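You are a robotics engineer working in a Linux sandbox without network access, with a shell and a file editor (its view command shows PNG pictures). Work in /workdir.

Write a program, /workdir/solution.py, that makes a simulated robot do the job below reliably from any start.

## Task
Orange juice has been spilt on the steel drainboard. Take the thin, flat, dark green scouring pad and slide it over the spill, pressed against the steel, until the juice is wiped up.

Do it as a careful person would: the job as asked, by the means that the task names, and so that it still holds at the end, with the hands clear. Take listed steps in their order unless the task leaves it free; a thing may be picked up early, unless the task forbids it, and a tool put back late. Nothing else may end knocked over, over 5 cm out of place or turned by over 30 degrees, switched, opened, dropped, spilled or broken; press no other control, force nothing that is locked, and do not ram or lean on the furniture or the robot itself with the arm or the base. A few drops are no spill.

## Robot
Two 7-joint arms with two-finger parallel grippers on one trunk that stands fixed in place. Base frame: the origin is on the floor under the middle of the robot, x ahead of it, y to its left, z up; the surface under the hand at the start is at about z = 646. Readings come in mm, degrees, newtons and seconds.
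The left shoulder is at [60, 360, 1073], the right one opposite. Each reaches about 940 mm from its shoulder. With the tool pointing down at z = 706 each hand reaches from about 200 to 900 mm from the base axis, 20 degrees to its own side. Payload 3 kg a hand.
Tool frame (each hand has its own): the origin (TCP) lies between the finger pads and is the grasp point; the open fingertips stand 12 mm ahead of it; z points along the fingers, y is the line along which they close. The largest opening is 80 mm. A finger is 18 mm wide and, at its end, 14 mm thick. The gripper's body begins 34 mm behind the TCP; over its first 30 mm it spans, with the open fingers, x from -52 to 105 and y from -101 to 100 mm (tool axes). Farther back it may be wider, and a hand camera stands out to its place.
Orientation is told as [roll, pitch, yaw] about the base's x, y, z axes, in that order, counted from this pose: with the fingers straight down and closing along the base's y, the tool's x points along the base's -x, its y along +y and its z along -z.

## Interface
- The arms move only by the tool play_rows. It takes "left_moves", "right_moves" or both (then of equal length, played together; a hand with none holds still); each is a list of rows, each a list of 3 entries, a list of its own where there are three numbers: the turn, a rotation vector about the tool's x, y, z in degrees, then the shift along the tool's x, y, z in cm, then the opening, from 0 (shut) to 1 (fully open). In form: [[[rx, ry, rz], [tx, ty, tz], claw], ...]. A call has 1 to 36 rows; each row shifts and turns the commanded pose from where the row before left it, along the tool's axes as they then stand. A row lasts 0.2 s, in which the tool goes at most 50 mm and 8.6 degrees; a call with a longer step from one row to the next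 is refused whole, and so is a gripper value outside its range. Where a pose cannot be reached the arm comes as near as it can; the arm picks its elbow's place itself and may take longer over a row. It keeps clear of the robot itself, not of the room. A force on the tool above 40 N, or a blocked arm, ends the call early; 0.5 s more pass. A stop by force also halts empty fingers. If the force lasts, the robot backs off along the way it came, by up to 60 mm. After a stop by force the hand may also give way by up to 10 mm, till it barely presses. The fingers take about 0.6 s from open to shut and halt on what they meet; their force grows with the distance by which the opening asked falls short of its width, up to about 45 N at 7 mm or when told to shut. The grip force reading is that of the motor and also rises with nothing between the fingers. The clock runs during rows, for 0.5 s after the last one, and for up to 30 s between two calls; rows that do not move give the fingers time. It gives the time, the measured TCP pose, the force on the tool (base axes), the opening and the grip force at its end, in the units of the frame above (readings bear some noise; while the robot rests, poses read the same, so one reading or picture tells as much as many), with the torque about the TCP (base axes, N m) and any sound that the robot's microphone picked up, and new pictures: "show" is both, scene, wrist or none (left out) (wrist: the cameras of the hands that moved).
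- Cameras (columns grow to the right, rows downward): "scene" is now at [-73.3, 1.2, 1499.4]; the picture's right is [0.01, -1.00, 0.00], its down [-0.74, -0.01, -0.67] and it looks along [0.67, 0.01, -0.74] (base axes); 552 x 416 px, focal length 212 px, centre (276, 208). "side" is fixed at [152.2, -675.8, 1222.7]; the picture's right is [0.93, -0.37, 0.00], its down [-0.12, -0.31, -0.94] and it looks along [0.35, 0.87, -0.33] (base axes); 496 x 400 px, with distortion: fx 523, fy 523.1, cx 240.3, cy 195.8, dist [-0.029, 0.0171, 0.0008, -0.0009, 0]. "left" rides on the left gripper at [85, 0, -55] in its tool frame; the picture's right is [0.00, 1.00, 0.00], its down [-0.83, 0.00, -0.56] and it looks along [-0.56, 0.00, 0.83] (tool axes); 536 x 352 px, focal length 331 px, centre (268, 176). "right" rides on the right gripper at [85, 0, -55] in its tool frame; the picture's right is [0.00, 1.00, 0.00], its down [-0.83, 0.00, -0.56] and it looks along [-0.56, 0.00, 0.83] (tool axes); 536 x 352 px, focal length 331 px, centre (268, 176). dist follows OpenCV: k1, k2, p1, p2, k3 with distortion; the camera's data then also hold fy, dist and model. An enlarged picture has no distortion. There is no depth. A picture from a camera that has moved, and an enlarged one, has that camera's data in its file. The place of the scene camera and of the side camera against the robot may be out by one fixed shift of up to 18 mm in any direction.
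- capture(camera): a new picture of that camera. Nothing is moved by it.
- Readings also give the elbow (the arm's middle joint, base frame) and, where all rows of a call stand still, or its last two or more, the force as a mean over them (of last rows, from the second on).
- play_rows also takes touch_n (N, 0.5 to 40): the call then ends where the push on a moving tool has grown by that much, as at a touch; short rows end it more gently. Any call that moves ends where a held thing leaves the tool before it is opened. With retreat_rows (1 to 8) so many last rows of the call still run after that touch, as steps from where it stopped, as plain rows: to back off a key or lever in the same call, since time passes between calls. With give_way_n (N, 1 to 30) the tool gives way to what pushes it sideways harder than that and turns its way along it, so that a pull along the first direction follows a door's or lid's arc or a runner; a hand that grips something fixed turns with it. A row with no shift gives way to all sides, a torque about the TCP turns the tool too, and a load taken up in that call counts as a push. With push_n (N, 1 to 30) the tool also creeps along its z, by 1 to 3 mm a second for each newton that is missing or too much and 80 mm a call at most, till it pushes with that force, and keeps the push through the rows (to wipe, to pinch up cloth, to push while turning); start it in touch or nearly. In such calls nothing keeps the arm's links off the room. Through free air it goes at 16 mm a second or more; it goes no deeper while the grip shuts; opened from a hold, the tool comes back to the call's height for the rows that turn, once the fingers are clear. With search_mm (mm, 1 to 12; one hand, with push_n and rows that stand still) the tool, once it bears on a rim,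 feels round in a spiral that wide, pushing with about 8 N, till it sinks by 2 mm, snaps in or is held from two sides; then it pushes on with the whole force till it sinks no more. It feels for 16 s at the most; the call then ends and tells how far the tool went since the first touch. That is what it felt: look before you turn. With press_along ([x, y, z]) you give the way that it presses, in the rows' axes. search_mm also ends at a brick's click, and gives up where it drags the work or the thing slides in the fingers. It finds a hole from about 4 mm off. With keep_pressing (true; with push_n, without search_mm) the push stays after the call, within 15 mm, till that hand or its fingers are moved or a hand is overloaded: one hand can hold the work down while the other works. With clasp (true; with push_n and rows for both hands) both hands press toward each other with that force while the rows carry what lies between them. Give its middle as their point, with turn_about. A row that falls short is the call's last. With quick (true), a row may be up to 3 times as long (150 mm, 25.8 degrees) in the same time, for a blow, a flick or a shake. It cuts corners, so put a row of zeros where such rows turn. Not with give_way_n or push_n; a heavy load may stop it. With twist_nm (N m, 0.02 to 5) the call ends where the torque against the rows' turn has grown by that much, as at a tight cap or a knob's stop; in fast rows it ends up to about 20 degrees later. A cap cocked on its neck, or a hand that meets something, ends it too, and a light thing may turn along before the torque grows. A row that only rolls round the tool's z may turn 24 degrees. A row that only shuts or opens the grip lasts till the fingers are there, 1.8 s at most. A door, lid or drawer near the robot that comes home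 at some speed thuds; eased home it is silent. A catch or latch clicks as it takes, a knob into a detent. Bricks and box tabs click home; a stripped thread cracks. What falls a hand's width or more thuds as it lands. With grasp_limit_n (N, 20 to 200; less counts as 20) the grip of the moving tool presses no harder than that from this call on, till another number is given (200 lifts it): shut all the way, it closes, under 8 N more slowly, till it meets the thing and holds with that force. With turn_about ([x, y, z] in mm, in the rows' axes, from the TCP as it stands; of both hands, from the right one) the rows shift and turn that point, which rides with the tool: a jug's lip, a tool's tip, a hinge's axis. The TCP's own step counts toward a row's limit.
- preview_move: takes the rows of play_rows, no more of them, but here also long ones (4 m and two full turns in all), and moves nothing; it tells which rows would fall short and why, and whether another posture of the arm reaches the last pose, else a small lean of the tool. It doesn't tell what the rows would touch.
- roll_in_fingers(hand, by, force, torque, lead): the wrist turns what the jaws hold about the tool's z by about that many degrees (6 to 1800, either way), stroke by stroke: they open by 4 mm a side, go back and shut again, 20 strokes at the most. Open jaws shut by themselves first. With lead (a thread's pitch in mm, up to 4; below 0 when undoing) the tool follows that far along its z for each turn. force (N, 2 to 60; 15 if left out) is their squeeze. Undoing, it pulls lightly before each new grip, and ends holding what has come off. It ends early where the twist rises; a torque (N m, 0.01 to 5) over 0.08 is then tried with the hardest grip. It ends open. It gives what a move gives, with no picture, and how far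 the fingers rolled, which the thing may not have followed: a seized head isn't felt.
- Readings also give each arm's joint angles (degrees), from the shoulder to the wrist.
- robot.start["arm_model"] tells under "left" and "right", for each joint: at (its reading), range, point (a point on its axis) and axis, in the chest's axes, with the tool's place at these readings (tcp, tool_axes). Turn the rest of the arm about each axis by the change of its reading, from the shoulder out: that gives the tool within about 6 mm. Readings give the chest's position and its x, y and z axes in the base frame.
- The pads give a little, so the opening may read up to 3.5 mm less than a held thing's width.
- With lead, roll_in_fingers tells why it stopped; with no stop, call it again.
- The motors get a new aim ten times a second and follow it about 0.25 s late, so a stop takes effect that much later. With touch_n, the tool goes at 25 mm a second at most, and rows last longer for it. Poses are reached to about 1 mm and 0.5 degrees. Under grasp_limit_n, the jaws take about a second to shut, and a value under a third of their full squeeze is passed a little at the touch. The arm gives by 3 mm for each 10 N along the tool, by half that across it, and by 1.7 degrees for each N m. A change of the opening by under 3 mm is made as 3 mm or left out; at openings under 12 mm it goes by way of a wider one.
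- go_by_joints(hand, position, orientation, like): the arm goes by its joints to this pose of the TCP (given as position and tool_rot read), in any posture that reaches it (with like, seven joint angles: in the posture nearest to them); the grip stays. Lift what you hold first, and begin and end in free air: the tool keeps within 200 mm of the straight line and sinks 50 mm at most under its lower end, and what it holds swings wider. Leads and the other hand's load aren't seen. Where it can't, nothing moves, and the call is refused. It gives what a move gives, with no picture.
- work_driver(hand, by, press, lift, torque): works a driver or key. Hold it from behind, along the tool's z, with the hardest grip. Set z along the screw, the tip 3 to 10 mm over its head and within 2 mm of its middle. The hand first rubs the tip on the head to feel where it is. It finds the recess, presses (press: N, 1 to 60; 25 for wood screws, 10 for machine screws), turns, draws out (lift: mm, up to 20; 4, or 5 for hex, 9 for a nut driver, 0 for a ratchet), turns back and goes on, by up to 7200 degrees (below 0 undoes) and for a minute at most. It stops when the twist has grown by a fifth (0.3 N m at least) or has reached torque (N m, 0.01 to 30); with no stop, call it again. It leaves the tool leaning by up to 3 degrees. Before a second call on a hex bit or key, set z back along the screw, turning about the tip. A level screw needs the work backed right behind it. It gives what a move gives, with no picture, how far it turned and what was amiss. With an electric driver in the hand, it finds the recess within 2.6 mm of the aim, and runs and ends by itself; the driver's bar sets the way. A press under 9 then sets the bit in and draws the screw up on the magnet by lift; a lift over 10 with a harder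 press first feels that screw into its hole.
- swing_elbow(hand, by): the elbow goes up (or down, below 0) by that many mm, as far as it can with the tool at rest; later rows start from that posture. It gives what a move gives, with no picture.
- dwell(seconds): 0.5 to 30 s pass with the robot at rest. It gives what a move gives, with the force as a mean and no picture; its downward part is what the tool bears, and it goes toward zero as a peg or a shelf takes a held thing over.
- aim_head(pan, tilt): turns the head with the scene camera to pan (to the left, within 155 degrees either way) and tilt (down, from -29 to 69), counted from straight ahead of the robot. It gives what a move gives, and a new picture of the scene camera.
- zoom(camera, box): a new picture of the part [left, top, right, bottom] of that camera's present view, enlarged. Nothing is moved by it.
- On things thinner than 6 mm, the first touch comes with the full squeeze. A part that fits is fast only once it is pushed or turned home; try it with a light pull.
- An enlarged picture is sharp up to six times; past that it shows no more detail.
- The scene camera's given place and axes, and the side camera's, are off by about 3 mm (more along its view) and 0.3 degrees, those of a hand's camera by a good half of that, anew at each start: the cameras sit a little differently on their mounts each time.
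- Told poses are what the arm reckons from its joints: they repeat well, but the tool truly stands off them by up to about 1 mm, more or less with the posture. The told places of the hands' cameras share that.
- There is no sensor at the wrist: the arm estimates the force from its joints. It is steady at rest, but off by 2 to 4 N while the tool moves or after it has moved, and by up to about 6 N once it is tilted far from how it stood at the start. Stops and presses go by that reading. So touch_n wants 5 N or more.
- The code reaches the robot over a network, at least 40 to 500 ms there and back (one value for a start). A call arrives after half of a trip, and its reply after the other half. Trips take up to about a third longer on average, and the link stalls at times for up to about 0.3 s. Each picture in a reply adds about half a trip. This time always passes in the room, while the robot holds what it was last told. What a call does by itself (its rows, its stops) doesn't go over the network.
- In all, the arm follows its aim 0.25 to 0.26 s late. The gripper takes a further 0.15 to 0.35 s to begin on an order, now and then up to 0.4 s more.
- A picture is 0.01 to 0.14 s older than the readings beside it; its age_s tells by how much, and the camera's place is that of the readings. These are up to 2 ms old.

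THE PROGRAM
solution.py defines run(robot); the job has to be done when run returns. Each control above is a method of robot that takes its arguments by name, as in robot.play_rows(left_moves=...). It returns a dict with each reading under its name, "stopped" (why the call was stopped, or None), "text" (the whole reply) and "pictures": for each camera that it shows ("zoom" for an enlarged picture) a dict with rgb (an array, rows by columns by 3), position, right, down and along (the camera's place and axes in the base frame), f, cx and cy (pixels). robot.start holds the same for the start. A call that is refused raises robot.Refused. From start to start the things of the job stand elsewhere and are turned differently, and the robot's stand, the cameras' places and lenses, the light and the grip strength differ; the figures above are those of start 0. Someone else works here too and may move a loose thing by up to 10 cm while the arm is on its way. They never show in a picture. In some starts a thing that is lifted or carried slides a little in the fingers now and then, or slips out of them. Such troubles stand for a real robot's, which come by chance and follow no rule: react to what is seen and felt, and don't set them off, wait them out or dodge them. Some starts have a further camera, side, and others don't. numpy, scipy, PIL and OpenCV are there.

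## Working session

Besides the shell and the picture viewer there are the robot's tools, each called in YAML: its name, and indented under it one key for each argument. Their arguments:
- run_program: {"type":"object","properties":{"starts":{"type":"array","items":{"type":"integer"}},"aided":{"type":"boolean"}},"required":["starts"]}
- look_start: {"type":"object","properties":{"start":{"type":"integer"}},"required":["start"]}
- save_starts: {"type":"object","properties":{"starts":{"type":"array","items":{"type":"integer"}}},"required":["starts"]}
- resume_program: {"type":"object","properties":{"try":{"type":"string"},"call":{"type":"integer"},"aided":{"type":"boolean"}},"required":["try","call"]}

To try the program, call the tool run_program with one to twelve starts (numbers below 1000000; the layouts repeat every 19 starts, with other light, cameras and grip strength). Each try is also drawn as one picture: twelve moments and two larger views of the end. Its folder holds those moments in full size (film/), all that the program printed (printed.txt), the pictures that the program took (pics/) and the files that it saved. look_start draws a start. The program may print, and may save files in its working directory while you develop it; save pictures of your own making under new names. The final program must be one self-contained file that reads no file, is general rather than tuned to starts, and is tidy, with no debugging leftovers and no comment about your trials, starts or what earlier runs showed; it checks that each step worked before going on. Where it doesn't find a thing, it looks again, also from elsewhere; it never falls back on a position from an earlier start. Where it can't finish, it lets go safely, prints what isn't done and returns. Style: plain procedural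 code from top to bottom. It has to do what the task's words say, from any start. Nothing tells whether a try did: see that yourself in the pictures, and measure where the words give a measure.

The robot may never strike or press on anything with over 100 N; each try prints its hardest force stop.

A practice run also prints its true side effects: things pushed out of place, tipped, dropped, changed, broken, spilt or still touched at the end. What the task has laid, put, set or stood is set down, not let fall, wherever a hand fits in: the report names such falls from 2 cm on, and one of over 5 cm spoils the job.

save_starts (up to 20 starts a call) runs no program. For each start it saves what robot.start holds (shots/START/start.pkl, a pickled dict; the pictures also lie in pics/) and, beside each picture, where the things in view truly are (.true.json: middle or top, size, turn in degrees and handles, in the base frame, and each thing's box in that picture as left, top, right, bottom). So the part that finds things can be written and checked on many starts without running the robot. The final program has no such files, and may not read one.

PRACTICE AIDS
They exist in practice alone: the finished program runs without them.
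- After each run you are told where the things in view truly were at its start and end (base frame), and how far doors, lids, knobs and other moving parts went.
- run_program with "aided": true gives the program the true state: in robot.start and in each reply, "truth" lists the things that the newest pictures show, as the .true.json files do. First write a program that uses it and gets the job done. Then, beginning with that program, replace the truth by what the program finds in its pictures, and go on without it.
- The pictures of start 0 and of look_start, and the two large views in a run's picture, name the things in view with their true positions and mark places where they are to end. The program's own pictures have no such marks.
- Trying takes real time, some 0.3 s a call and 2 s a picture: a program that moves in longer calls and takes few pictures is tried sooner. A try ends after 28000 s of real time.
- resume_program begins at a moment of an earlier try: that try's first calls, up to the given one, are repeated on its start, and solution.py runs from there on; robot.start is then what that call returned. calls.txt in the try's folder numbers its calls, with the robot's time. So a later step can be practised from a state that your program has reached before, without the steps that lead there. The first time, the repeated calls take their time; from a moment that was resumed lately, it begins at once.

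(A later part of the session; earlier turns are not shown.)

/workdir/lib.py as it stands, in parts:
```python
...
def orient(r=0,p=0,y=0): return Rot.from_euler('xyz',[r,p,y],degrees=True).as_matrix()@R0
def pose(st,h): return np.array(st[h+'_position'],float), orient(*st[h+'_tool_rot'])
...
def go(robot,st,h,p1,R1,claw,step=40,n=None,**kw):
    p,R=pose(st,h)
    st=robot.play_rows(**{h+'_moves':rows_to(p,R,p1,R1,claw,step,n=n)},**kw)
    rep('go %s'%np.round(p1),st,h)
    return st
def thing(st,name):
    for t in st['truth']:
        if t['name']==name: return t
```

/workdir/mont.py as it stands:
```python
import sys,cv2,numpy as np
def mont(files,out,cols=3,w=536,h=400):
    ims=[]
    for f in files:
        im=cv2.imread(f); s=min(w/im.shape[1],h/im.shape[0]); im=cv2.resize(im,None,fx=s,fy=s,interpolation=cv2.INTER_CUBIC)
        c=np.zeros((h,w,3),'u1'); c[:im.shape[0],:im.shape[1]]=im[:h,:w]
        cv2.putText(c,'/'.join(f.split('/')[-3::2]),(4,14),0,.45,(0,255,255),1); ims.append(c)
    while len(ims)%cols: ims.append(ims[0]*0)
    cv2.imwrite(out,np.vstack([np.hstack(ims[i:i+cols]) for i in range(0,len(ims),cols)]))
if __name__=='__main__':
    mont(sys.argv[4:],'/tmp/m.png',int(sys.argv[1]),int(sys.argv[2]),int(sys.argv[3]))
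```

run_program:
  starts: [5]
  aided: true

```text
start 5: the program ran to its end; ended at 324 s after 139 calls; force stops 14, the hardest at 40 N; side effects: none; picture: runs/004_start5/film.png
truly, at the start (base frame, mm): scouring pad middle [498.0, 74.0, 805.0], turned 98.0 degrees; vacuum flask middle [673.0, 160.0, 967.0], turned 153.0 degrees; cup peg middle [592.0, 148.0, 886.0], turned -90.0 degrees; food tub middle [740.0, 131.0, 898.0], turned -90.0 degrees; heater spout middle [770.0, -267.0, 940.0], turned to 0.0 degrees (shut 0.0, open 16.0); flask cap middle [680.0, 103.0, 849.0], turned -90.0 degrees; hot water lever middle [782.0, -202.0, 1171.0], turned to 0.0 degrees (shut 0.0, open 80.0); small bowl middle [649.0, -72.0, 901.0], turned -91.0 degrees; bottle brush middle [801.0, 192.0, 914.0], turned -22.0 degrees; deep plate middle [711.0, -45.0, 941.0], turned -86.0 degrees; water temperature dial middle [787.0, -92.0, 1160.0], turned to -15.0 degrees (shut -55.0, open 55.0); drip tray spout middle [702.0, -159.0, 805.0], turned to -0.0 degrees (shut -30.0, open 30.0); lid middle [826.0, -202.0, 928.0], turned -70.0 degrees; deep plate middle [750.0, -44.0, 943.0], turned -87.0 degrees; dish rack middle [720.0, 32.0, 903.0], turned -90.0 degrees; spray trigger middle [900.0, 251.0, 1056.0], turned to -0.0 degrees (shut 0.0, open 24.0)
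truly, at the end (base frame, mm): scouring pad middle [466.0, 44.0, 805.0], turned 99.0 degrees; cup peg middle [592.0, 148.0, 886.0], turned -90.0 degrees; small bowl middle [649.0, -72.0, 901.0], turned -91.0 degrees; vacuum flask middle [673.0, 160.0, 967.0], turned 153.0 degrees; deep plate middle [711.0, -45.0, 941.0], turned -86.0 degrees; flask cap middle [680.0, 103.0, 849.0], turned -90.0 degrees; dish rack middle [720.0, 32.0, 903.0], turned -90.0 degrees; deep plate middle [750.0, -44.0, 943.0], turned -87.0 degrees; food tub middle [740.0, 131.0, 898.0], turned -90.0 degrees; drip tray middle [710.0, 31.0, 817.0], turned -90.0 degrees; top sink drawer middle [564.0, 30.0, 666.0], slid to 0.0 (shut 0.0, open 340.0); water temperature dial middle [787.0, -92.0, 1160.0], turned to -15.0 degrees (shut -55.0, open 55.0); heater spout middle [770.0, -267.0, 940.0], turned to 0.0 degrees (shut 0.0, open 16.0); drip tray spout middle [702.0, -159.0, 805.0], turned to -0.0 degrees (shut -30.0, open 30.0); bottle brush middle [801.0, 192.0, 914.0], turned -22.0 degrees; hot water lever middle [782.0, -202.0, 1171.0], turned to 0.0 degrees (shut 0.0, open 80.0)
truly, parts that move: heater spout turns from 0 (shut) to 16 (open) degrees: 0 at the start, 0 to 0 on the way, 0 at the end; hot water lever turns from 0 (shut) to 80 (open) degrees: 0 at the start, 0 to 0 on the way, 0 at the end; water temperature dial turns from -55 (shut) to 55 (open) degrees: -15 at the start, -15 to -15 on the way, -15 at the end; drip tray spout turns from -30 (shut) to 30 (open) degrees: -0 at the start, -0 to -0 on the way, -0 at the end; spray trigger turns from 0 (shut) to 24 (open) degrees: -0 at the start, -0 to -0 on the way, -0 at the end; right burner knob turns from 0 (shut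) to 150 (open) degrees: 0 at the start, 0 to 0 on the way, 0 at the end; top sink drawer slides from 0 (shut) to 340 (open) mm: 0 at the start, 0 to 0 on the way, 0 at the end; middle sink drawer slides from 0 (shut) to 340 (open) mm: 0 at the start, 0 to 0 on the way, 0 at the end
0.0 0 F [9.8, 0.7, 18.9] 
   d [1, 0] hand [12.3 -0.9 -0.1] pad [12. -1.  0.] -1.0 0 F [-7.6, 0.2, 18.9] 
claw 0 F 5 v 10 z 818.9 [-1.37, 1.39, 3.33]
   d [0, -1] hand [  0.7 -35.4  -0.4] pad [  1. -32.   0.] 0.0 0 F [0.6, 3.9, 6.2] 
   d [0, 1] hand [-1.  35.2  0.4] pad [-1. 32.  0.] 0.0 0 F [-0.7, -0.8, 4.2] 
   d [-1, 0] hand [-18.5   1.   -0.2] pad [-18.   1.   0.] 0.0 0 F [3.3, 1.0, 5.4] 
   d [1, 0] hand [ 9.7 -0.7  0.7] pad [ 9. -1.  0.] 0.0 0 F [0.1, 1.6, 0.6] stopped in row 8 (left hand): the force on the tool passed its limit at 40 N (th
claw 0 F 8 v 10 z 818.0 [-0.74, 2.97, 6.62]
   d [0, -1] hand [ 1.6 -3.5  1.2] pad [ 1. -3.  0.] 0.0 0 F [-0.8, 1.3, 1.9] stopped in row 4 (left hand): the force on the tool passed its limit at 40 N (th
   d [0, 1] hand [-0.4 34.8 -1.1] pad [ 0. 33.  0.] 0.0 0 F [-0.2, -2.8, 8.1] 
   d [-1, 0] hand [-18.1   1.5  -0.3] pad [-18.   1.   0.] 0.0 0 F [4.5, 0.8, 8.4] 
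   d [1, 0] hand [11.6  0.   1. ] pad [10.  0.  0.] 0.0 0 F [-2.4, 2.6, 3.8] stopped in row 9 (left hand): the force on the tool passed its limit at 40 N (th
claw 0 F 8 v 20 z 818.0 [-1.09, 2.11, 6.59]
   d [0, -1] hand [  0.  -35.9   0.2] pad [  3. -25.   0.] 0.0 0 F [0.3, 3.0, 7.9] 
   d [0, 1] hand [ 0.1 33.8 -0.2] pad [ 2. 22.  0.] 0.0 0 F [-0.6, -2.6, 6.7] 
   d [-1, 0] hand [-19.4   1.8   0.1] pad [-13.   1.   0.] 0.0 0 F [3.1, 1.2, 7.1] 
   d [1, 0] hand [3.7 0.  0.6] pad [3. 0. 0.] 0.0 0 F [0.2, 2.7, 3.1] stopped in row 4 (left hand): the force on the tool passed its limit at 40 N (th
claw 0.35 F 8 v 10 z 818.0 [-2.28, 1.7, 7.19]
   d [0, -1] hand [  0.9 -31.3   1.3] pad [  1. -29.   0.] 0.0 0 F [-2.1, 0.1, 2.4] stopped in row 17 (left hand): the force on the tool passed its limit at 40 N (t
   d [0, 1] hand [ 0.7 35.1 -1.1] pad [ 1. 32.  0.] 0.0 0 F [0.3, -2.1, 8.2] 
   d [-1, 0] hand [-17.6   0.8   0. ] pad [-11.  -1.   0.] -2.0 0 F [7.2, 0.1, 7.3] 
   d [1, 0] hand [13.8  0.6  1. ] pad [12. -1.  0.] 0.0 0 F [-0.1, 0.8, 3.7] stopped in row 10 (left hand): the force on the tool passed its limit at 40 N (t
claw 1 F 8 v 10 z 818.2 [-2.27, 2.73, 6.4]
   d [0, -1] hand [  1.  -34.9  -0.1] pad [  1. -31.   0.] -1.0 0 F [0.0, 4.0, 7.2] 
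   d [0, 1] hand [-1.  33.2  0.1] pad [ 1. 28.  0.] 0.0 0 F [0.5, -1.1, 7.9] 
   d [-1, 0] hand [-17.4   2.1  -0.3] pad [-15.   2.   0.] 0.0 0 F [4.2, -0.6, 9.8] 
   d [1, 0] hand [13.7 -0.1  1. ] pad [13. -1.  0.] 0.0 0 F [0.0, 1.8, 3.7] stopped in row 10 (left hand): the force on the tool passed its limit at 40 N (t
```

```bash
cd /workdir; cat runs/004*/printed.txt
```

```text
claw 0.7 F 5 v 5 z 818.7 [-1.19, 1.38, 4.27]
   d [0, -1] hand [  0.  -35.6  -0.3] pad [  0. -36.   0.] 0.0 0 F [-1.1, 2.8, 5.8] 
   d [0, 1] hand [-0.6 34.5  0.5] pad [ 0. 35.  0.] 0.0 0 F [-1.1, 1.2, 6.9] 
   d [-1, 0] hand [-18.5   0.6  -0.3] pad [-18.   0.   0.] 0.0 0 F [1.9, 1.9, 4.0] 
   d [1, 0] hand [18.2 -0.5 -0.2] pad [18.  0.  0.] 0.0 0 F [-4.6, 1.9, 4.6] 
claw 0.7 F 5 v 10 z 819.4 [-0.15, 2.08, 4.53]
   d [0, -1] hand [ -0.2 -35.6  -0.9] pad [  1. -29.   0.] 0.0 0 F [0.5, 4.2, 5.8] 
   d [0, 1] hand [-0.6 33.8  0. ] pad [ 0. 30.  0.] 0.0 0 F [-0.6, -2.2, 5.1] 
   d [-1, 0] hand [-18.2   1.6   0. ] pad [-18.   2.   0.] 0.0 0 F [3.6, 1.1, 6.1] 
   d [1, 0] hand [17.6 -0.4  0.1] pad [17. -1.  0.] 0.0 0 F [-3.9, 0.1, 4.0] 
claw 0.7 F 5 v 20 z 818.5 [-0.34, 1.93, 3.62]
   d [0, -1] hand [  0.4 -36.5   0.7] pad [  2. -19.   0.] 0.0 0 F [0.4, 1.3, 1.8] 
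   d [0, 1] hand [-0.4 35.8 -1. ] pad [ 2. 20.  0.] 0.0 0 F [-0.6, -1.4, 5.8] 
   d [-1, 0] hand [-19.5   1.3   0.8] pad [-13.   1.   0.] 0.0 0 F [2.9, 2.7, 4.9] 
   d [1, 0] hand [19.6 -0.4 -0.2] pad [13. -1.  0.] 0.0 0 F [-2.1, 1.1, 4.4] 
claw 0.7 F 8 v 5 z 818.2 [-3.43, 1.53, 5.83]
   d [0, -1] hand [  0.8 -34.5  -0.3] pad [  1. -34.   0.] 0.0 0 F [0.0, 7.7, 9.1] 
   d [0, 1] hand [-1.  32.8  0.1] pad [-1. 32.  0.] 0.0 0 F [-0.1, -3.1, 10.2] 
   d [-1, 0] hand [-17.9   1.7  -0.2] pad [-17.   2.   0.] 0.0 0 F [3.0, 1.5, 8.7] 
   d [1, 0] hand [16.5 -0.7  0.4] pad [15. -1.  0.] 0.0 0 F [-2.7, 2.0, 7.9] 
claw 0.7 F 8 v 10 z 818.3 [-0.02, 2.61, 6.25]
   d [0, -1] hand [  0.4 -16.    0.6] pad [  1. -15.   0.] 0.0 0 F [0.7, 2.2, 3.4] stopped in row 10 (left hand): the force on the tool passed its limit at 40 N (t
   d [0, 1] hand [ 0.4 35.3 -0.8] pad [ 1. 31.  0.] 0.0 0 F [0.6, -1.9, 7.2] 
   d [-1, 0] hand [-18.1   1.3   0. ] pad [-17.   1.   0.] 0.0 0 F [2.5, 1.9, 6.8] 
   d [1, 0] hand [17.2 -0.6  0.1] pad [15.  0.  0.] 0.0 0 F [-3.3, 1.5, 8.0] 
claw 0.7 F 8 v 20 z 818.0 [-1.54, 1.84, 6.8]
   d [0, -1] hand [ -0.1 -35.1  -0.3] pad [  3. -20.   0.] 0.0 0 F [-1.4, 5.1, 11.0] 
   d [0, 1] hand [-0.3 31.9 -0.1] pad [ 1. 21.  0.] 0.0 0 F [-3.4, -4.4, 7.9] 
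   d [-1, 0] hand [-17.9   3.    0.4] pad [-15.   2.   0.] 0.0 0 F [4.3, 0.8, 6.8] 
   d [1, 0] hand [ 2.9 -0.2  0.7] pad [ 3. -1.  0.] 0.0 0 F [1.8, 1.0, 5.4] stopped in row 4 (left hand): the force on the tool passed its limit at 40 N (th
claw 0.7 F 12 v 5 z 817.4 [-2.68, 3.58, 9.66]
   d [0, -1] hand [  1.7 -33.5   0. ] pad [  2. -32.   0.] 0.0 0 F [0.0, 7.3, 12.1] 
   d [0, 1] hand [-0.8 31.1  0.3] pad [-2. 30.  1.] 0.0 0 F [0.4, -4.4, 10.2] 
   d [-1, 0] hand [-17.1   2.5   0. ] pad [-17.   3.   0.] 0.0 0 F [5.0, 0.9, 10.7] 
   d [1, 0] hand [15.2 -1.1 -0.4] pad [16. -1. -1.] 0.0 0 F [-7.0, 0.4, 13.0] 
claw 0.7 F 12 v 10 z 817.7 [-1.76, 1.93, 9.27]
   d [0, -1] hand [  1.9 -34.2  -0.2] pad [  2. -32.  -1.] 0.0 0 F [1.0, 7.8, 13.2] 
   d [0, 1] hand [-0.8 30.9  0. ] pad [ 0. 29.  0.] 0.0 0 F [0.1, -6.8, 12.0] 
   d [-1, 0] hand [-17.1   2.6  -0.1] pad [-16.   2.   0.] 0.0 0 F [6.3, 2.3, 14.4] 
   d [1, 0] hand [12.3 -0.2  1.1] pad [12.  0.  1.] 0.0 0 F [-0.5, 2.8, 4.8] stopped in row 10 (left hand): the force on the tool passed its limit at 40 N (t
claw 0.7 F 12 v 20 z 817.6 [-2.48, 3.77, 10.27]
   d [0, -1] hand [ 0.4 -2.3  1.2] pad [ 2. -2.  0.] 0.0 0 F [-3.0, -0.3, 3.8] stopped in row 2 (left hand): the force on the tool passed its limit at 40 N (th
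   d [0, 1] hand [ 0.6 22.1 -0.4] pad [ 2. 13.  0.] 0.0 0 F [-0.3, 1.1, 4.6] stopped in row 8 (left hand): the force on the tool passed its limit at 40 N (th
   d [-1, 0] hand [-16.5  -0.8  -1. ] pad [-11.  -2.  -1.] 0.0 0 F [7.1, 2.4, 12.4] 
   d [1, 0] hand [6.  0.  1.1] pad [5. 0. 1.] 0.0 0 F [0.4, 1.8, 3.7] stopped in row 4 (left hand): the force on the tool passed its limit at 40 N (th
claw 0.7 F 18 v 10 z 817.2 [-3.29, 5.4, 14.36]
   d [0, -1] hand [  3.3 -24.9   1.5] pad [  3. -23.   1.] 0.0 0 F [-0.5, 0.9, 2.2] stopped in row 15 (left hand): the force on the tool passed its limit at 40 N (t
   d [0, 1] hand [ 0.2 31.5 -1.4] pad [ 2. 27. -1.] 0.0 0 F [0.4, -7.6, 18.8] 
   d [-1, 0] hand [-14.9   3.3  -0.3] pad [-15.   4.   0.] 0.0 0 F [9.8, 0.7, 18.9] 
   d [1, 0] hand [12.3 -0.9 -0.1] pad [12. -1.  0.] -1.0 0 F [-7.6, 0.2, 18.9] 
claw 0 F 5 v 10 z 818.9 [-1.37, 1.39, 3.33]
   d [0, -1] hand [  0.7 -35.4  -0.4] pad [  1. -32.   0.] 0.0 0 F [0.6, 3.9, 6.2] 
   d [0, 1] hand [-1.  35.2  0.4] pad [-1. 32.  0.] 0.0 0 F [-0.7, -0.8, 4.2] 
   d [-1, 0] hand [-18.5   1.   -0.2] pad [-18.   1.   0.] 0.0 0 F [3.3, 1.0, 5.4] 
   d [1, 0] hand [ 9.7 -0.7  0.7] pad [ 9. -1.  0.] 0.0 0 F [0.1, 1.6, 0.6] stopped in row 8 (left hand): the force on the tool passed its limit at 40 N (th
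claw 0 F 8 v 10 z 818.0 [-0.74, 2.97, 6.62]
   d [0, -1] hand [ 1.6 -3.5  1.2] pad [ 1. -3.  0.] 0.0 0 F [-0.8, 1.3, 1.9] stopped in row 4 (left hand): the force on the tool passed its limit at 40 N (th
   d [0, 1] hand [-0.4 34.8 -1.1] pad [ 0. 33.  0.] 0.0 0 F [-0.2, -2.8, 8.1] 
   d [-1, 0] hand [-18.1   1.5  -0.3] pad [-18.   1.   0.] 0.0 0 F [4.5, 0.8, 8.4] 
   d [1, 0] hand [11.6  0.   1. ] pad [10.  0.  0.] 0.0 0 F [-2.4, 2.6, 3.8] stopped in row 9 (left hand): the force on the tool passed its limit at 40 N (th
claw 0 F 8 v 20 z 818.0 [-1.09, 2.11, 6.59]
   d [0, -1] hand [  0.  -35.9   0.2] pad [  3. -25.   0.] 0.0 0 F [0.3, 3.0, 7.9] 
   d [0, 1] hand [ 0.1 33.8 -0.2] pad [ 2. 22.  0.] 0.0 0 F [-0.6, -2.6, 6.7] 
   d [-1, 0] hand [-19.4   1.8   0.1] pad [-13.   1.   0.] 0.0 0 F [3.1, 1.2, 7.1] 
   d [1, 0] hand [3.7 0.  0.6] pad [3. 0. 0.] 0.0 0 F [0.2, 2.7, 3.1] stopped in row 4 (left hand): the force on the tool passed its limit at 40 N (th
claw 0.35 F 8 v 10 z 818.0 [-2.28, 1.7, 7.19]
   d [0, -1] hand [  0.9 -31.3   1.3] pad [  1. -29.   0.] 0.0 0 F [-2.1, 0.1, 2.4] stopped in row 17 (left hand): the force on the tool passed its limit at 40 N (t
   d [0, 1] hand [ 0.7 35.1 -1.1] pad [ 1. 32.  0.] 0.0 0 F [0.3, -2.1, 8.2] 
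   d [-1, 0] hand [-17.6   0.8   0. ] pad [-11.  -1.   0.] -2.0 0 F [7.2, 0.1, 7.3] 
   d [1, 0] hand [13.8  0.6  1. ] pad [12. -1.  0.] 0.0 0 F [-0.1, 0.8, 3.7] stopped in row 10 (left hand): the force on the tool passed its limit at 40 N (t
claw 1 F 8 v 10 z 818.2 [-2.27, 2.73, 6.4]
   d [0, -1] hand [  1.  -34.9  -0.1] pad [  1. -31.   0.] -1.0 0 F [0.0, 4.0, 7.2] 
   d [0, 1] hand [-1.  33.2  0.1] pad [ 1. 28.  0.] 0.0 0 F [0.5, -1.1, 7.9] 
   d [-1, 0] hand [-17.4   2.1  -0.3] pad [-15.   2.   0.] 0.0 0 F [4.2, -0.6, 9.8] 
   d [1, 0] hand [13.7 -0.1  1. ] pad [13. -1.  0.] 0.0 0 F [0.0, 1.8, 3.7] stopped in row 10 (left hand): the force on the tool passed its limit at 40 N (t
```

```bash
cd /workdir; cat > exp4.py <<'E'
def run(robot):
    global rep
    st=robot.start
    pad=thing(st,'scouring pad'); rack=np.array(thing(st,'dish rack')['centre'])
    rep=lambda *a:None
    st=go(robot,st,'right',[400,-400,1080],orient(),1)
    p,R=pose(st,'left')
    st=go(robot,st,'left',[rack[0]-310,p[1],1050],orient(),1)
    st=go(robot,st,'left',[rack[0]-310,rack[1],1035],orient(),1,show='wrist')
    c0=np.array(pad['centre'])
    claw,F,v=.7,8,1
    for k in range(3):
        c=np.array(thing(st,'scouring pad')['centre'])
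        st=go(robot,st,'left',[c[0],c[1],835],orient(),claw)
        st=go(robot,st,'left',[c[0],c[1],826],orient(),claw,n=4)
        st=go(robot,st,'left',[c[0],c[1],810],orient(),claw,step=2,touch_n=5)
        st=robot.play_rows(left_moves=[[[0,0,0],[0,0,0],claw]]*6,push_n=F)
        print('claw',claw,'F',F,'v',v*5,'z',st['left_position'][2],st['left_mean force'])
        for tgt in ([rack[0]-240,c0[1]],[rack[0]-240,rack[1]-105],[rack[0]-240,rack[1]+60]):
            for it in range(12):
                p0=np.array(st['left_position']); d=np.array(tgt)-p0[:2]; L=np.linalg.norm(d)
                if L<3: break
                n=int(min(36,np.ceil(L/v))); d=d/L
                a=thing(st,'scouring pad')
                st=robot.play_rows(left_moves=[[[0,0,0],[-d[0]*v/10,d[1]*v/10,0],claw]]*n,push_n=F)
                b=thing(st,'scouring pad'); p1=np.array(st['left_position'])
                print('   at',p1,'hand',np.round(p1-p0,1),'pad',np.array(b['centre'])-a['centre'],b['yaw']-a['yaw'],b['tilt'],'F',st['left_force'],(st['stopped'] or '')[:80])
        p,R=pose(st,'left')
        st=go(robot,st,'left',p+[0,0,20],orient(),claw,step=10)
        st=go(robot,st,'left',[rack[0]-310,rack[1]-30,1000],orient(),1,show='wrist')
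E
cat lib.py exp4.py > solution.py
```

```text
(no output)
```

run_program:
  starts: [5]
  aided: true

```text
start 5: the program ran to its end; ended at 258 s after 54 calls; force stops 0; side effects: none; picture: runs/005_start5/film.png
truly, at the start (base frame, mm): scouring pad middle [498.0, 74.0, 805.0], turned 98.0 degrees; vacuum flask middle [673.0, 160.0, 967.0], turned 153.0 degrees; cup peg middle [592.0, 148.0, 886.0], turned -90.0 degrees; food tub middle [740.0, 131.0, 898.0], turned -90.0 degrees; heater spout middle [770.0, -267.0, 940.0], turned to 0.0 degrees (shut 0.0, open 16.0); flask cap middle [680.0, 103.0, 849.0], turned -90.0 degrees; hot water lever middle [782.0, -202.0, 1171.0], turned to 0.0 degrees (shut 0.0, open 80.0); small bowl middle [649.0, -72.0, 901.0], turned -91.0 degrees; bottle brush middle [801.0, 192.0, 914.0], turned -22.0 degrees; deep plate middle [711.0, -45.0, 941.0], turned -86.0 degrees; water temperature dial middle [787.0, -92.0, 1160.0], turned to -15.0 degrees (shut -55.0, open 55.0); drip tray spout middle [702.0, -159.0, 805.0], turned to -0.0 degrees (shut -30.0, open 30.0); lid middle [826.0, -202.0, 928.0], turned -70.0 degrees; deep plate middle [750.0, -44.0, 943.0], turned -87.0 degrees; dish rack middle [720.0, 32.0, 903.0], turned -90.0 degrees; spray trigger middle [900.0, 251.0, 1056.0], turned to -0.0 degrees (shut 0.0, open 24.0)
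truly, at the end (base frame, mm): scouring pad middle [485.0, 93.0, 805.0], turned 98.0 degrees; cup peg middle [592.0, 148.0, 886.0], turned -90.0 degrees; small bowl middle [649.0, -72.0, 901.0], turned -91.0 degrees; deep plate middle [711.0, -45.0, 941.0], turned -86.0 degrees; vacuum flask middle [673.0, 160.0, 967.0], turned 153.0 degrees; flask cap middle [680.0, 103.0, 849.0], turned -90.0 degrees; dish rack middle [720.0, 32.0, 903.0], turned -90.0 degrees; deep plate middle [750.0, -44.0, 943.0], turned -87.0 degrees; drip tray middle [710.0, 31.0, 817.0], turned -90.0 degrees; food tub middle [740.0, 131.0, 898.0], turned -90.0 degrees; top sink drawer middle [564.0, 30.0, 666.0], slid to 0.0 (shut 0.0, open 340.0); drip tray spout middle [702.0, -159.0, 805.0], turned to -0.0 degrees (shut -30.0, open 30.0); heater spout middle [770.0, -267.0, 940.0], turned to 0.0 degrees (shut 0.0, open 16.0); water temperature dial middle [787.0, -92.0, 1160.0], turned to -15.0 degrees (shut -55.0, open 55.0); bottle brush middle [801.0, 192.0, 914.0], turned -22.0 degrees; hot water lever middle [782.0, -202.0, 1171.0], turned to 0.0 degrees (shut 0.0, open 80.0)
truly, parts that move: heater spout turns from 0 (shut) to 16 (open) degrees: 0 at the start, 0 to 0 on the way, 0 at the end; hot water lever turns from 0 (shut) to 80 (open) degrees: 0 at the start, 0 to 0 on the way, 0 at the end; water temperature dial turns from -55 (shut) to 55 (open) degrees: -15 at the start, -15 to -15 on the way, -15 at the end; drip tray spout turns from -30 (shut) to 30 (open) degrees: -0 at the start, -0 to -0 on the way, -0 at the end; spray trigger turns from 0 (shut) to 24 (open) degrees: -0 at the start, -0 to -0 on the way, -0 at the end; right burner knob turns from 0 (shut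) to 150 (open) degrees: 0 at the start, 0 to 0 on the way, 0 at the end; top sink drawer slides from 0 (shut) to 340 (open) mm: 0 at the start, 0 to 0 on the way, 0 at the end; middle sink drawer slides from 0 (shut) to 340 (open) mm: 0 at the start, 0 to 0 on the way, 0 at the end
.3] pad [ 0. 35.  0.] 0.0 0 F [1.1, -3.2, 7.3] 
   at [479.9  32.2 818.1] hand [ 0.6 36.   0. ] pad [ 1. 32.  0.] 0.0 0 F [-1.1, -2.4, 7.4] 
   at [479.7  68.3 817.8] hand [-0.2 36.1 -0.3] pad [ 0. 35.  0.] 0.0 0 F [-0.7, -4.8, 7.5] 
   at [479.7  92.5 818. ] hand [ 0.  24.2  0.2] pad [ 1. 22.  0.] 0.0 0 F [-0.7, -0.4, 8.2] 
claw 0.7 F 8 v 5 z 818.0 [-2.58, 1.32, 6.87]
   at [480.7  74.2 817.9] hand [ -0.1 -14.4  -0.1] pad [  0. -13.   0.] 0.0 0 F [0.1, 3.8, 8.0] 
   at [479.9  38.2 817.8] hand [ -0.8 -36.   -0.1] pad [  0. -34.   0.] 0.0 0 F [-0.6, 6.0, 9.0] 
   at [479.8   2.  818. ] hand [ -0.1 -36.2   0.2] pad [  1. -33.   0.] 0.0 0 F [1.3, 4.8, 8.7] 
   at [479.6 -34.5 817.8] hand [ -0.2 -36.5  -0.2] pad [  1. -34.   0.] 0.0 0 F [-2.8, 5.9, 9.3] 
   at [479.7 -69.9 817.9] hand [  0.1 -35.4   0.1] pad [  0. -33.   0.] 0.0 0 F [1.4, 5.8, 8.7] 
   at [480.2 -74.2 818.2] hand [ 0.5 -4.3  0.3] pad [ 1. -4.  0.] 0.0 0 F [1.6, 3.9, 7.6] 
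   at [479.2 -41.5 818. ] hand [-1.  32.7 -0.2] pad [-1. 32.  0.] 0.0 0 F [0.5, -2.8, 7.4] 
   at [479.7  -5.5 817.9] hand [ 0.5 36.  -0.1] pad [ 0. 34.  0.] 0.0 0 F [1.3, -2.0, 8.0] 
   at [479.1  31.1 818.2] hand [-0.6 36.6  0.3] pad [ 0. 35.  0.] 0.0 0 F [0.5, -2.2, 6.5] 
   at [479.3  66.6 817.9] hand [ 0.2 35.5 -0.3] pad [ 0. 34.  0.] 0.0 0 F [1.1, -4.1, 8.1] 
   at [479.7  92.5 817.8] hand [ 0.4 25.9 -0.1] pad [ 1. 26.  0.] 0.0 0 F [-0.7, -2.2, 6.9] 
claw 0.7 F 8 v 5 z 818.3 [-1.0, 2.04, 5.94]
   at [480.1  73.6 817.9] hand [ -3.6 -23.7  -0.4] pad [ -2. -21.   0.] 0.0 0 F [-1.1, 6.3, 8.0] 
   at [479.6  38.2 817.8] hand [ -0.5 -35.4  -0.1] pad [  0. -34.   0.] 0.0 0 F [-0.6, 6.2, 9.3] 
   at [479.7   2.  817.9] hand [  0.1 -36.2   0.1] pad [  0. -34.   0.] 0.0 0 F [1.5, 4.9, 8.3] 
   at [479.7 -33.7 818.2] hand [  0.  -35.7   0.3] pad [  1. -33.   0.] 0.0 0 F [-1.2, 4.7, 8.7] 
   at [479.9 -69.9 817.9] hand [  0.2 -36.2  -0.3] pad [  1. -33.   0.] 0.0 0 F [-1.1, 7.0, 9.2] 
   at [479.8 -74.  818.2] hand [-0.1 -4.1  0.3] pad [ 0. -4.  0.] 0.0 0 F [-1.2, 5.9, 8.4] 
   at [478.9 -40.9 817.9] hand [-0.9 33.1 -0.3] pad [-1. 32.  0.] 0.0 0 F [-1.9, -3.3, 7.3] 
   at [479.   -5.1 818. ] hand [ 0.1 35.8  0.1] pad [ 1. 35.  0.] 0.0 0 F [-0.3, -2.5, 7.8] 
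   at [478.8  30.8 818.1] hand [-0.2 35.9  0.1] pad [ 0. 32.  0.] 0.0 0 F [-2.0, -1.2, 8.8] 
   at [479.1  67.4 818.3] hand [ 0.3 36.6  0.2] pad [ 1. 32.  0.] 0.0 0 F [1.1, -3.2, 6.6] 
   at [479.2  92.3 817.9] hand [ 0.1 24.9 -0.4] pad [ 0. 23.  0.] 0.0 0 F [-0.6, -4.1, 9.9]
```

```bash
cd /workdir; R=runs/005_start5; cat $R/printed.txt; python3 mont.py 2 804 528 $R/pics/*_left.png
```

```text
claw 0.7 F 8 v 5 z 818.1 [-1.61, 1.36, 6.53]
   at [481.3  74.  818. ] hand [-16.8   0.5  -0.1] pad [-16.   0.   0.] 0.0 0 F [4.9, 1.6, 9.1] 
   at [480.3  39.4 818.1] hand [ -1.  -34.6   0.1] pad [ -1. -34.   0.] 0.0 0 F [-1.0, 5.1, 9.3] 
   at [480.4   3.1 818.1] hand [  0.1 -36.3   0. ] pad [  0. -36.   0.] 0.0 0 F [0.0, 5.8, 7.3] 
   at [479.5 -33.1 818.3] hand [ -0.9 -36.2   0.2] pad [ -1. -35.   0.] 0.0 0 F [0.4, 4.1, 5.9] 
   at [480.  -69.7 818.3] hand [  0.5 -36.6   0. ] pad [  1. -36.   0.] 0.0 0 F [1.3, 5.2, 7.0] 
   at [480.3 -72.6 818.1] hand [ 0.3 -2.9 -0.2] pad [ 0. -2.  0.] 0.0 0 F [-0.7, 6.4, 7.3] 
   at [479.4 -39.7 817.8] hand [-0.9 32.9 -0.3] pad [-1. 32.  0.] 0.0 0 F [1.4, -3.5, 7.8] 
   at [479.3  -3.8 818.1] hand [-0.1 35.9  0.3] pad [ 0. 35.  0.] 0.0 0 F [1.1, -3.2, 7.3] 
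   at [479.9  32.2 818.1] hand [ 0.6 36.   0. ] pad [ 1. 32.  0.] 0.0 0 F [-1.1, -2.4, 7.4] 
   at [479.7  68.3 817.8] hand [-0.2 36.1 -0.3] pad [ 0. 35.  0.] 0.0 0 F [-0.7, -4.8, 7.5] 
   at [479.7  92.5 818. ] hand [ 0.  24.2  0.2] pad [ 1. 22.  0.] 0.0 0 F [-0.7, -0.4, 8.2] 
claw 0.7 F 8 v 5 z 818.0 [-2.58, 1.32, 6.87]
   at [480.7  74.2 817.9] hand [ -0.1 -14.4  -0.1] pad [  0. -13.   0.] 0.0 0 F [0.1, 3.8, 8.0] 
   at [479.9  38.2 817.8] hand [ -0.8 -36.   -0.1] pad [  0. -34.   0.] 0.0 0 F [-0.6, 6.0, 9.0] 
   at [479.8   2.  818. ] hand [ -0.1 -36.2   0.2] pad [  1. -33.   0.] 0.0 0 F [1.3, 4.8, 8.7] 
   at [479.6 -34.5 817.8] hand [ -0.2 -36.5  -0.2] pad [  1. -34.   0.] 0.0 0 F [-2.8, 5.9, 9.3] 
   at [479.7 -69.9 817.9] hand [  0.1 -35.4   0.1] pad [  0. -33.   0.] 0.0 0 F [1.4, 5.8, 8.7] 
   at [480.2 -74.2 818.2] hand [ 0.5 -4.3  0.3] pad [ 1. -4.  0.] 0.0 0 F [1.6, 3.9, 7.6] 
   at [479.2 -41.5 818. ] hand [-1.  32.7 -0.2] pad [-1. 32.  0.] 0.0 0 F [0.5, -2.8, 7.4] 
   at [479.7  -5.5 817.9] hand [ 0.5 36.  -0.1] pad [ 0. 34.  0.] 0.0 0 F [1.3, -2.0, 8.0] 
   at [479.1  31.1 818.2] hand [-0.6 36.6  0.3] pad [ 0. 35.  0.] 0.0 0 F [0.5, -2.2, 6.5] 
   at [479.3  66.6 817.9] hand [ 0.2 35.5 -0.3] pad [ 0. 34.  0.] 0.0 0 F [1.1, -4.1, 8.1] 
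   at [479.7  92.5 817.8] hand [ 0.4 25.9 -0.1] pad [ 1. 26.  0.] 0.0 0 F [-0.7, -2.2, 6.9] 
claw 0.7 F 8 v 5 z 818.3 [-1.0, 2.04, 5.94]
   at [480.1  73.6 817.9] hand [ -3.6 -23.7  -0.4] pad [ -2. -21.   0.] 0.0 0 F [-1.1, 6.3, 8.0] 
   at [479.6  38.2 817.8] hand [ -0.5 -35.4  -0.1] pad [  0. -34.   0.] 0.0 0 F [-0.6, 6.2, 9.3] 
   at [479.7   2.  817.9] hand [  0.1 -36.2   0.1] pad [  0. -34.   0.] 0.0 0 F [1.5, 4.9, 8.3] 
   at [479.7 -33.7 818.2] hand [  0.  -35.7   0.3] pad [  1. -33.   0.] 0.0 0 F [-1.2, 4.7, 8.7] 
   at [479.9 -69.9 817.9] hand [  0.2 -36.2  -0.3] pad [  1. -33.   0.] 0.0 0 F [-1.1, 7.0, 9.2] 
   at [479.8 -74.  818.2] hand [-0.1 -4.1  0.3] pad [ 0. -4.  0.] 0.0 0 F [-1.2, 5.9, 8.4] 
   at [478.9 -40.9 817.9] hand [-0.9 33.1 -0.3] pad [-1. 32.  0.] 0.0 0 F [-1.9, -3.3, 7.3] 
   at [479.   -5.1 818. ] hand [ 0.1 35.8  0.1] pad [ 1. 35.  0.] 0.0 0 F [-0.3, -2.5, 7.8] 
   at [478.8  30.8 818.1] hand [-0.2 35.9  0.1] pad [ 0. 32.  0.] 0.0 0 F [-2.0, -1.2, 8.8] 
   at [479.1  67.4 818.3] hand [ 0.3 36.6  0.2] pad [ 1. 32.  0.] 0.0 0 F [1.1, -3.2, 6.6] 
   at [479.2  92.3 817.9] hand [ 0.1 24.9 -0.4] pad [ 0. 23.  0.] 0.0 0 F [-0.6, -4.1, 9.9] 
```

View /tmp/m.png

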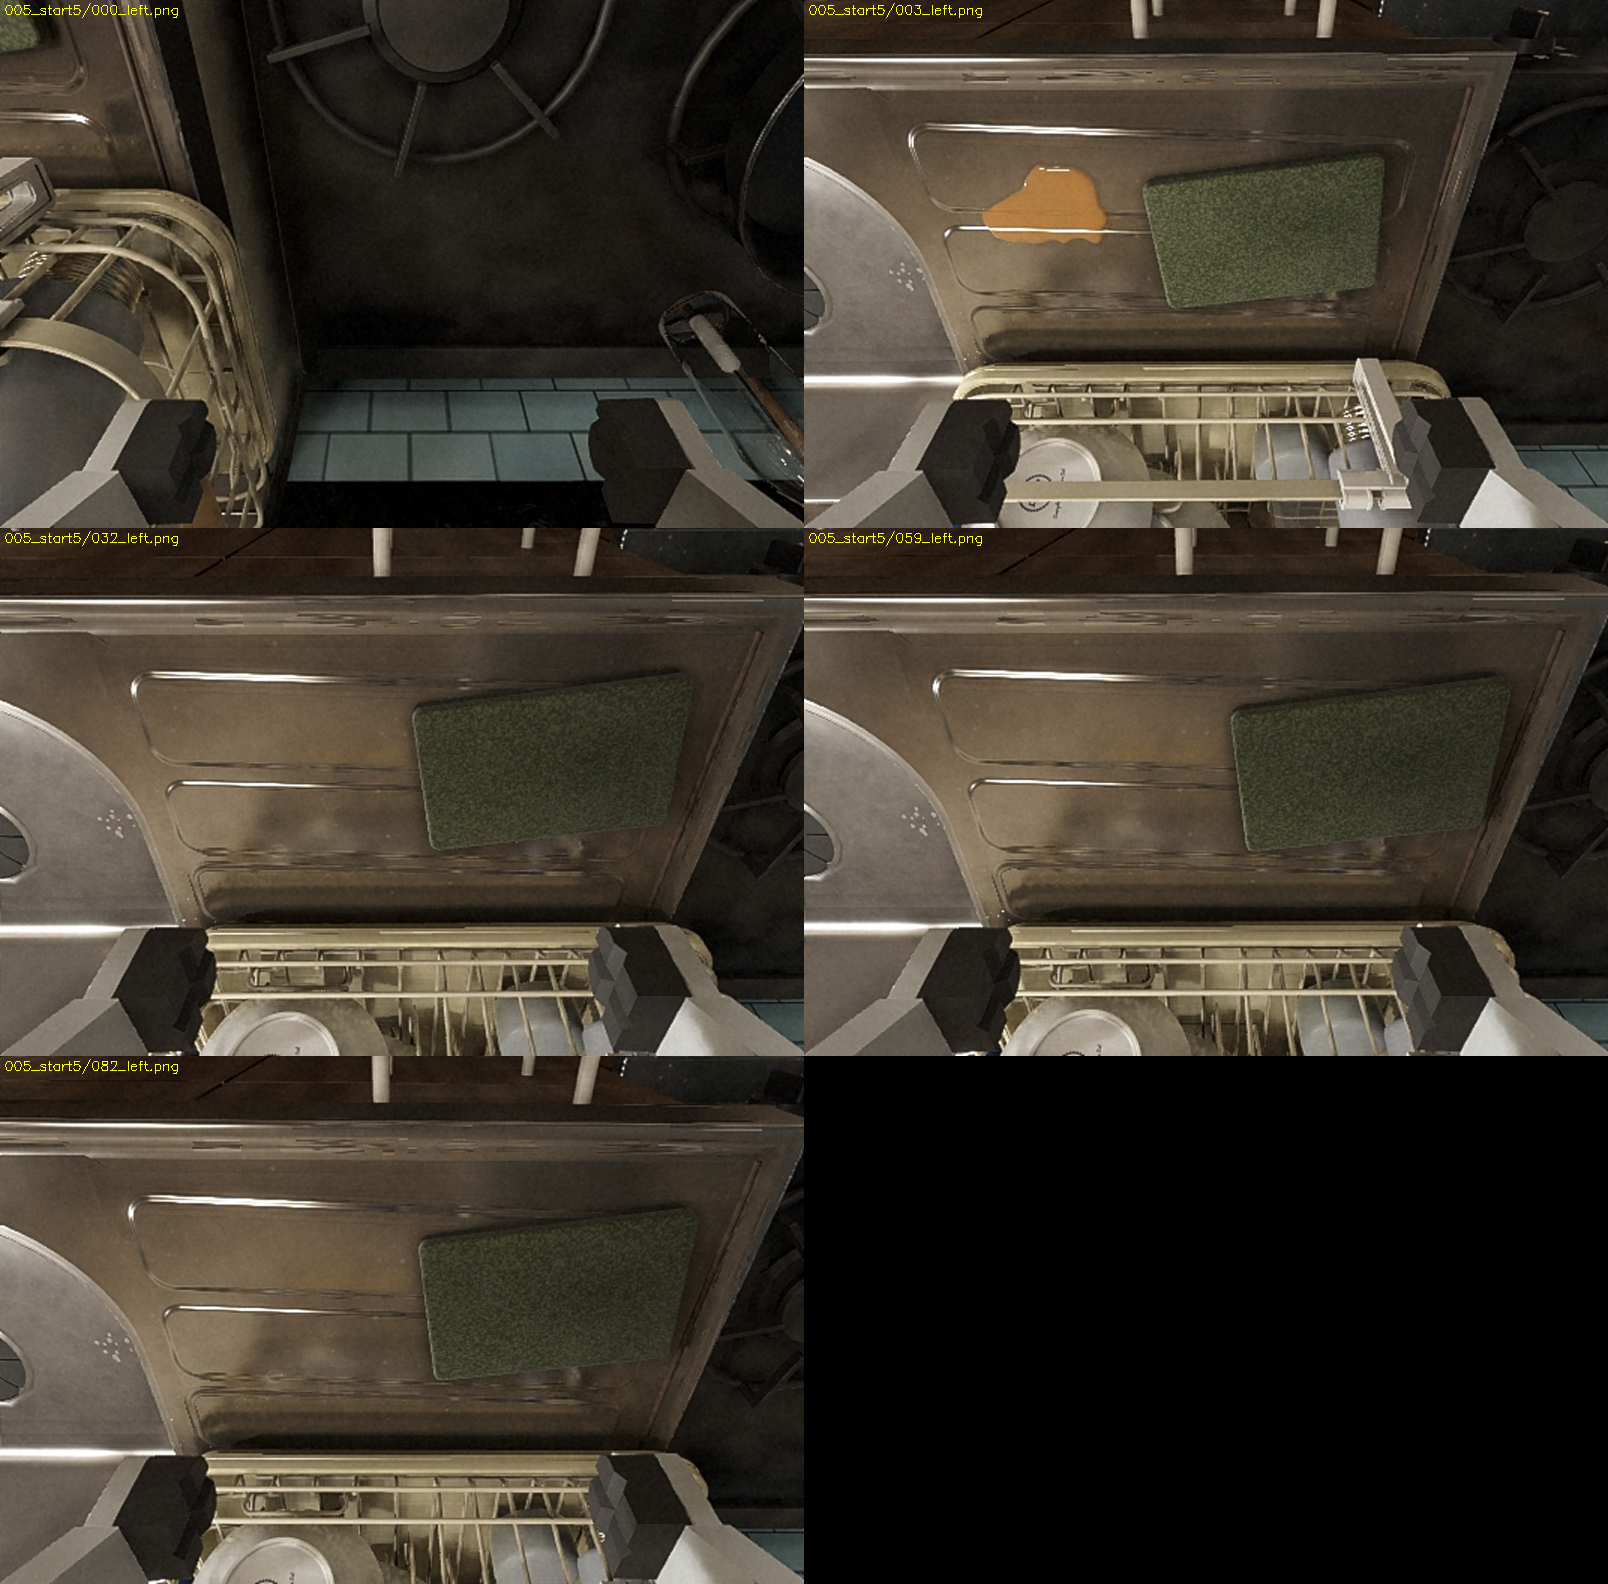

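save_starts:
  starts: [19,20,21,22,23,24,25,26,27,28,29,30,31,32,33,34,35,36,37,38]

```text
shots/19: start.pkl, pics/000_scene.true.json, pics/000_right.true.json, pics/000_left.true.json, pics/000_side.true.json
shots/20: start.pkl, pics/000_scene.true.json, pics/000_right.true.json, pics/000_left.true.json, pics/000_side.true.json
shots/21: start.pkl, pics/000_scene.true.json, pics/000_right.true.json, pics/000_left.true.json, pics/000_side.true.json
shots/22: start.pkl, pics/000_scene.true.json, pics/000_right.true.json, pics/000_left.true.json, pics/000_side.true.json
shots/23: start.pkl, pics/000_scene.true.json, pics/000_right.true.json, pics/000_left.true.json, pics/000_side.true.json
shots/24: start.pkl, pics/000_scene.true.json, pics/000_right.true.json, pics/000_left.true.json, pics/000_side.true.json
shots/25: start.pkl, pics/000_scene.true.json, pics/000_right.true.json, pics/000_left.true.json, pics/000_side.true.json
shots/26: start.pkl, pics/000_scene.true.json, pics/000_right.true.json, pics/000_left.true.json, pics/000_side.true.json
shots/27: start.pkl, pics/000_scene.true.json, pics/000_right.true.json, pics/000_left.true.json, pics/000_side.true.json
shots/28: start.pkl, pics/000_scene.true.json, pics/000_right.true.json, pics/000_left.true.json, pics/000_side.true.json
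shots/29: start.pkl, pics/000_scene.true.json, pics/000_right.true.json, pics/000_left.true.json, pics/000_side.true.json
shots/30: start.pkl, pics/000_scene.true.json, pics/000_right.true.json, pics/000_left.true.json, pics/000_side.true.json
shots/31: start.pkl, pics/000_scene.true.json, pics/000_right.true.json, pics/000_left.true.json, pics/000_side.true.json
shots/32: start.pkl, pics/000_scene.true.json, pics/000_right.true.json, pics/000_left.true.json, pics/000_side.true.json
shots/33: start.pkl, pics/000_scene.true.json, pics/000_right.true.json, pics/000_left.true.json, pics/000_side.true.json
shots/34: start.pkl, pics/000_scene.true.json, pics/000_right.true.json, pics/000_left.true.json, pics/000_side.true.json
shots/35: start.pkl, pics/000_scene.true.json, pics/000_right.true.json, pics/000_left.true.json, pics/000_side.true.json
shots/36: start.pkl, pics/000_scene.true.json, pics/000_right.true.json, pics/000_left.true.json, pics/000_side.true.json
shots/37: start.pkl, pics/000_scene.true.json, pics/000_right.true.json, pics/000_left.true.json, pics/000_side.true.json
shots/38: start.pkl, pics/000_scene.true.json, pics/000_right.true.json, pics/000_left.true.json, pics/000_side.true.json
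```

save_starts:
  starts: [39,40,41,42,43,44,45,46,47,48,49,50,51,52,53,54,55,56,57,58]

```text
shots/39: start.pkl, pics/000_scene.true.json, pics/000_right.true.json, pics/000_left.true.json, pics/000_side.true.json
shots/40: start.pkl, pics/000_scene.true.json, pics/000_right.true.json, pics/000_left.true.json, pics/000_side.true.json
shots/41: start.pkl, pics/000_scene.true.json, pics/000_right.true.json, pics/000_left.true.json, pics/000_side.true.json
shots/42: start.pkl, pics/000_scene.true.json, pics/000_right.true.json, pics/000_left.true.json, pics/000_side.true.json
shots/43: start.pkl, pics/000_scene.true.json, pics/000_right.true.json, pics/000_left.true.json, pics/000_side.true.json
shots/44: start.pkl, pics/000_scene.true.json, pics/000_right.true.json, pics/000_left.true.json, pics/000_side.true.json
shots/45: start.pkl, pics/000_scene.true.json, pics/000_right.true.json, pics/000_left.true.json, pics/000_side.true.json
shots/46: start.pkl, pics/000_scene.true.json, pics/000_right.true.json, pics/000_left.true.json, pics/000_side.true.json
shots/47: start.pkl, pics/000_scene.true.json, pics/000_right.true.json, pics/000_left.true.json, pics/000_side.true.json
shots/48: start.pkl, pics/000_scene.true.json, pics/000_right.true.json, pics/000_left.true.json, pics/000_side.true.json
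shots/49: start.pkl, pics/000_scene.true.json, pics/000_right.true.json, pics/000_left.true.json, pics/000_side.true.json
shots/50: start.pkl, pics/000_scene.true.json, pics/000_right.true.json, pics/000_left.true.json, pics/000_side.true.json
shots/51: start.pkl, pics/000_scene.true.json, pics/000_right.true.json, pics/000_left.true.json, pics/000_side.true.json
shots/52: start.pkl, pics/000_scene.true.json, pics/000_right.true.json, pics/000_left.true.json, pics/000_side.true.json
shots/53: start.pkl, pics/000_scene.true.json, pics/000_right.true.json, pics/000_left.true.json, pics/000_side.true.json
shots/54: start.pkl, pics/000_scene.true.json, pics/000_right.true.json, pics/000_left.true.json, pics/000_side.true.json
shots/55: start.pkl, pics/000_scene.true.json, pics/000_right.true.json, pics/000_left.true.json, pics/000_side.true.json
shots/56: start.pkl, pics/000_scene.true.json, pics/000_right.true.json, pics/000_left.true.json, pics/000_side.true.json
shots/57: start.pkl, pics/000_scene.true.json, pics/000_right.true.json, pics/000_left.true.json, pics/000_side.true.json
shots/58: start.pkl, pics/000_scene.true.json, pics/000_right.true.json, pics/000_left.true.json, pics/000_side.true.json
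```

save_starts:
  starts: [59,60,61,62,63,64,65,66,67,68,69,70,71,72,73,74,75,76,77,78]

```text
shots/59: start.pkl, pics/000_scene.true.json, pics/000_right.true.json, pics/000_left.true.json, pics/000_side.true.json
shots/60: start.pkl, pics/000_scene.true.json, pics/000_right.true.json, pics/000_left.true.json, pics/000_side.true.json
shots/61: start.pkl, pics/000_scene.true.json, pics/000_right.true.json, pics/000_left.true.json, pics/000_side.true.json
shots/62: start.pkl, pics/000_scene.true.json, pics/000_right.true.json, pics/000_left.true.json, pics/000_side.true.json
shots/63: start.pkl, pics/000_scene.true.json, pics/000_right.true.json, pics/000_left.true.json, pics/000_side.true.json
shots/64: start.pkl, pics/000_scene.true.json, pics/000_right.true.json, pics/000_left.true.json, pics/000_side.true.json
shots/65: start.pkl, pics/000_scene.true.json, pics/000_right.true.json, pics/000_left.true.json, pics/000_side.true.json
shots/66: start.pkl, pics/000_scene.true.json, pics/000_right.true.json, pics/000_left.true.json, pics/000_side.true.json
shots/67: start.pkl, pics/000_scene.true.json, pics/000_right.true.json, pics/000_left.true.json, pics/000_side.true.json
shots/68: start.pkl, pics/000_scene.true.json, pics/000_right.true.json, pics/000_left.true.json, pics/000_side.true.json
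shots/69: start.pkl, pics/000_scene.true.json, pics/000_right.true.json, pics/000_left.true.json, pics/000_side.true.json
shots/70: start.pkl, pics/000_scene.true.json, pics/000_right.true.json, pics/000_left.true.json, pics/000_side.true.json
shots/71: start.pkl, pics/000_scene.true.json, pics/000_right.true.json, pics/000_left.true.json, pics/000_side.true.json
shots/72: start.pkl, pics/000_scene.true.json, pics/000_right.true.json, pics/000_left.true.json, pics/000_side.true.json
shots/73: start.pkl, pics/000_scene.true.json, pics/000_right.true.json, pics/000_left.true.json, pics/000_side.true.json
shots/74: start.pkl, pics/000_scene.true.json, pics/000_right.true.json, pics/000_left.true.json, pics/000_side.true.json
shots/75: start.pkl, pics/000_scene.true.json, pics/000_right.true.json, pics/000_left.true.json, pics/000_side.true.json
shots/76: start.pkl, pics/000_scene.true.json, pics/000_right.true.json, pics/000_left.true.json, pics/000_side.true.json
shots/77: start.pkl, pics/000_scene.true.json, pics/000_right.true.json, pics/000_left.true.json, pics/000_side.true.json
shots/78: start.pkl, pics/000_scene.true.json, pics/000_right.true.json, pics/000_left.true.json, pics/000_side.true.json
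```

```bash
cd /workdir; cat > exp5.py <<'E'
import pickle
def run(robot):
    global rep
    st=robot.start
    log=[]
    pad=thing(st,'scouring pad'); rack=np.array(thing(st,'dish rack')['centre'])
    def rep(tag,st,h):
        t=thing(st,'scouring pad')
        print(tag,st['clock'],st[h+'_position'],st[h+'_force'],t and (t['centre'],t['yaw'],t['tilt']),(st['stopped'] or '')[:70])
        if st.get('pictures'): log.append(dict(st,rack=rack))
    p,R=pose(st,'right')
    st=go(robot,st,'right',[400,p[1],1080],orient(),1)
    st=go(robot,st,'right',[400,-420,1080],orient(),1)
    p,R=pose(st,'left')
    st=go(robot,st,'left',[rack[0]-310,p[1],1050],orient(),1)
    st=go(robot,st,'left',[rack[0]-310,rack[1]+40,1030],orient(),1,show='wrist')
    st=go(robot,st,'left',[rack[0]-310,rack[1]-40,1030],orient(),1,show='wrist')
    claw=.7
    c=np.array(thing(st,'scouring pad')['centre']); c[0]=min(c[0],rack[0]-225)
    st=go(robot,st,'left',[c[0]-35,c[1],920],orient(),claw,show='wrist')
    c=np.array(thing(st,'scouring pad')['centre']); c[0]=min(c[0],rack[0]-225)
    st=go(robot,st,'left',[c[0],c[1],845],orient(),claw,show='wrist')
    st=go(robot,st,'left',[c[0],c[1],805],orient(),claw,step=2,touch_n=5,show='wrist')
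    p,R=pose(st,'left')
    st=go(robot,st,'left',p+[0,0,20],orient(),claw,step=10)
    pickle.dump(log,open('log.pkl','wb'))
E
cat lib.py exp5.py > solution.py
```

```text
(no output)
```

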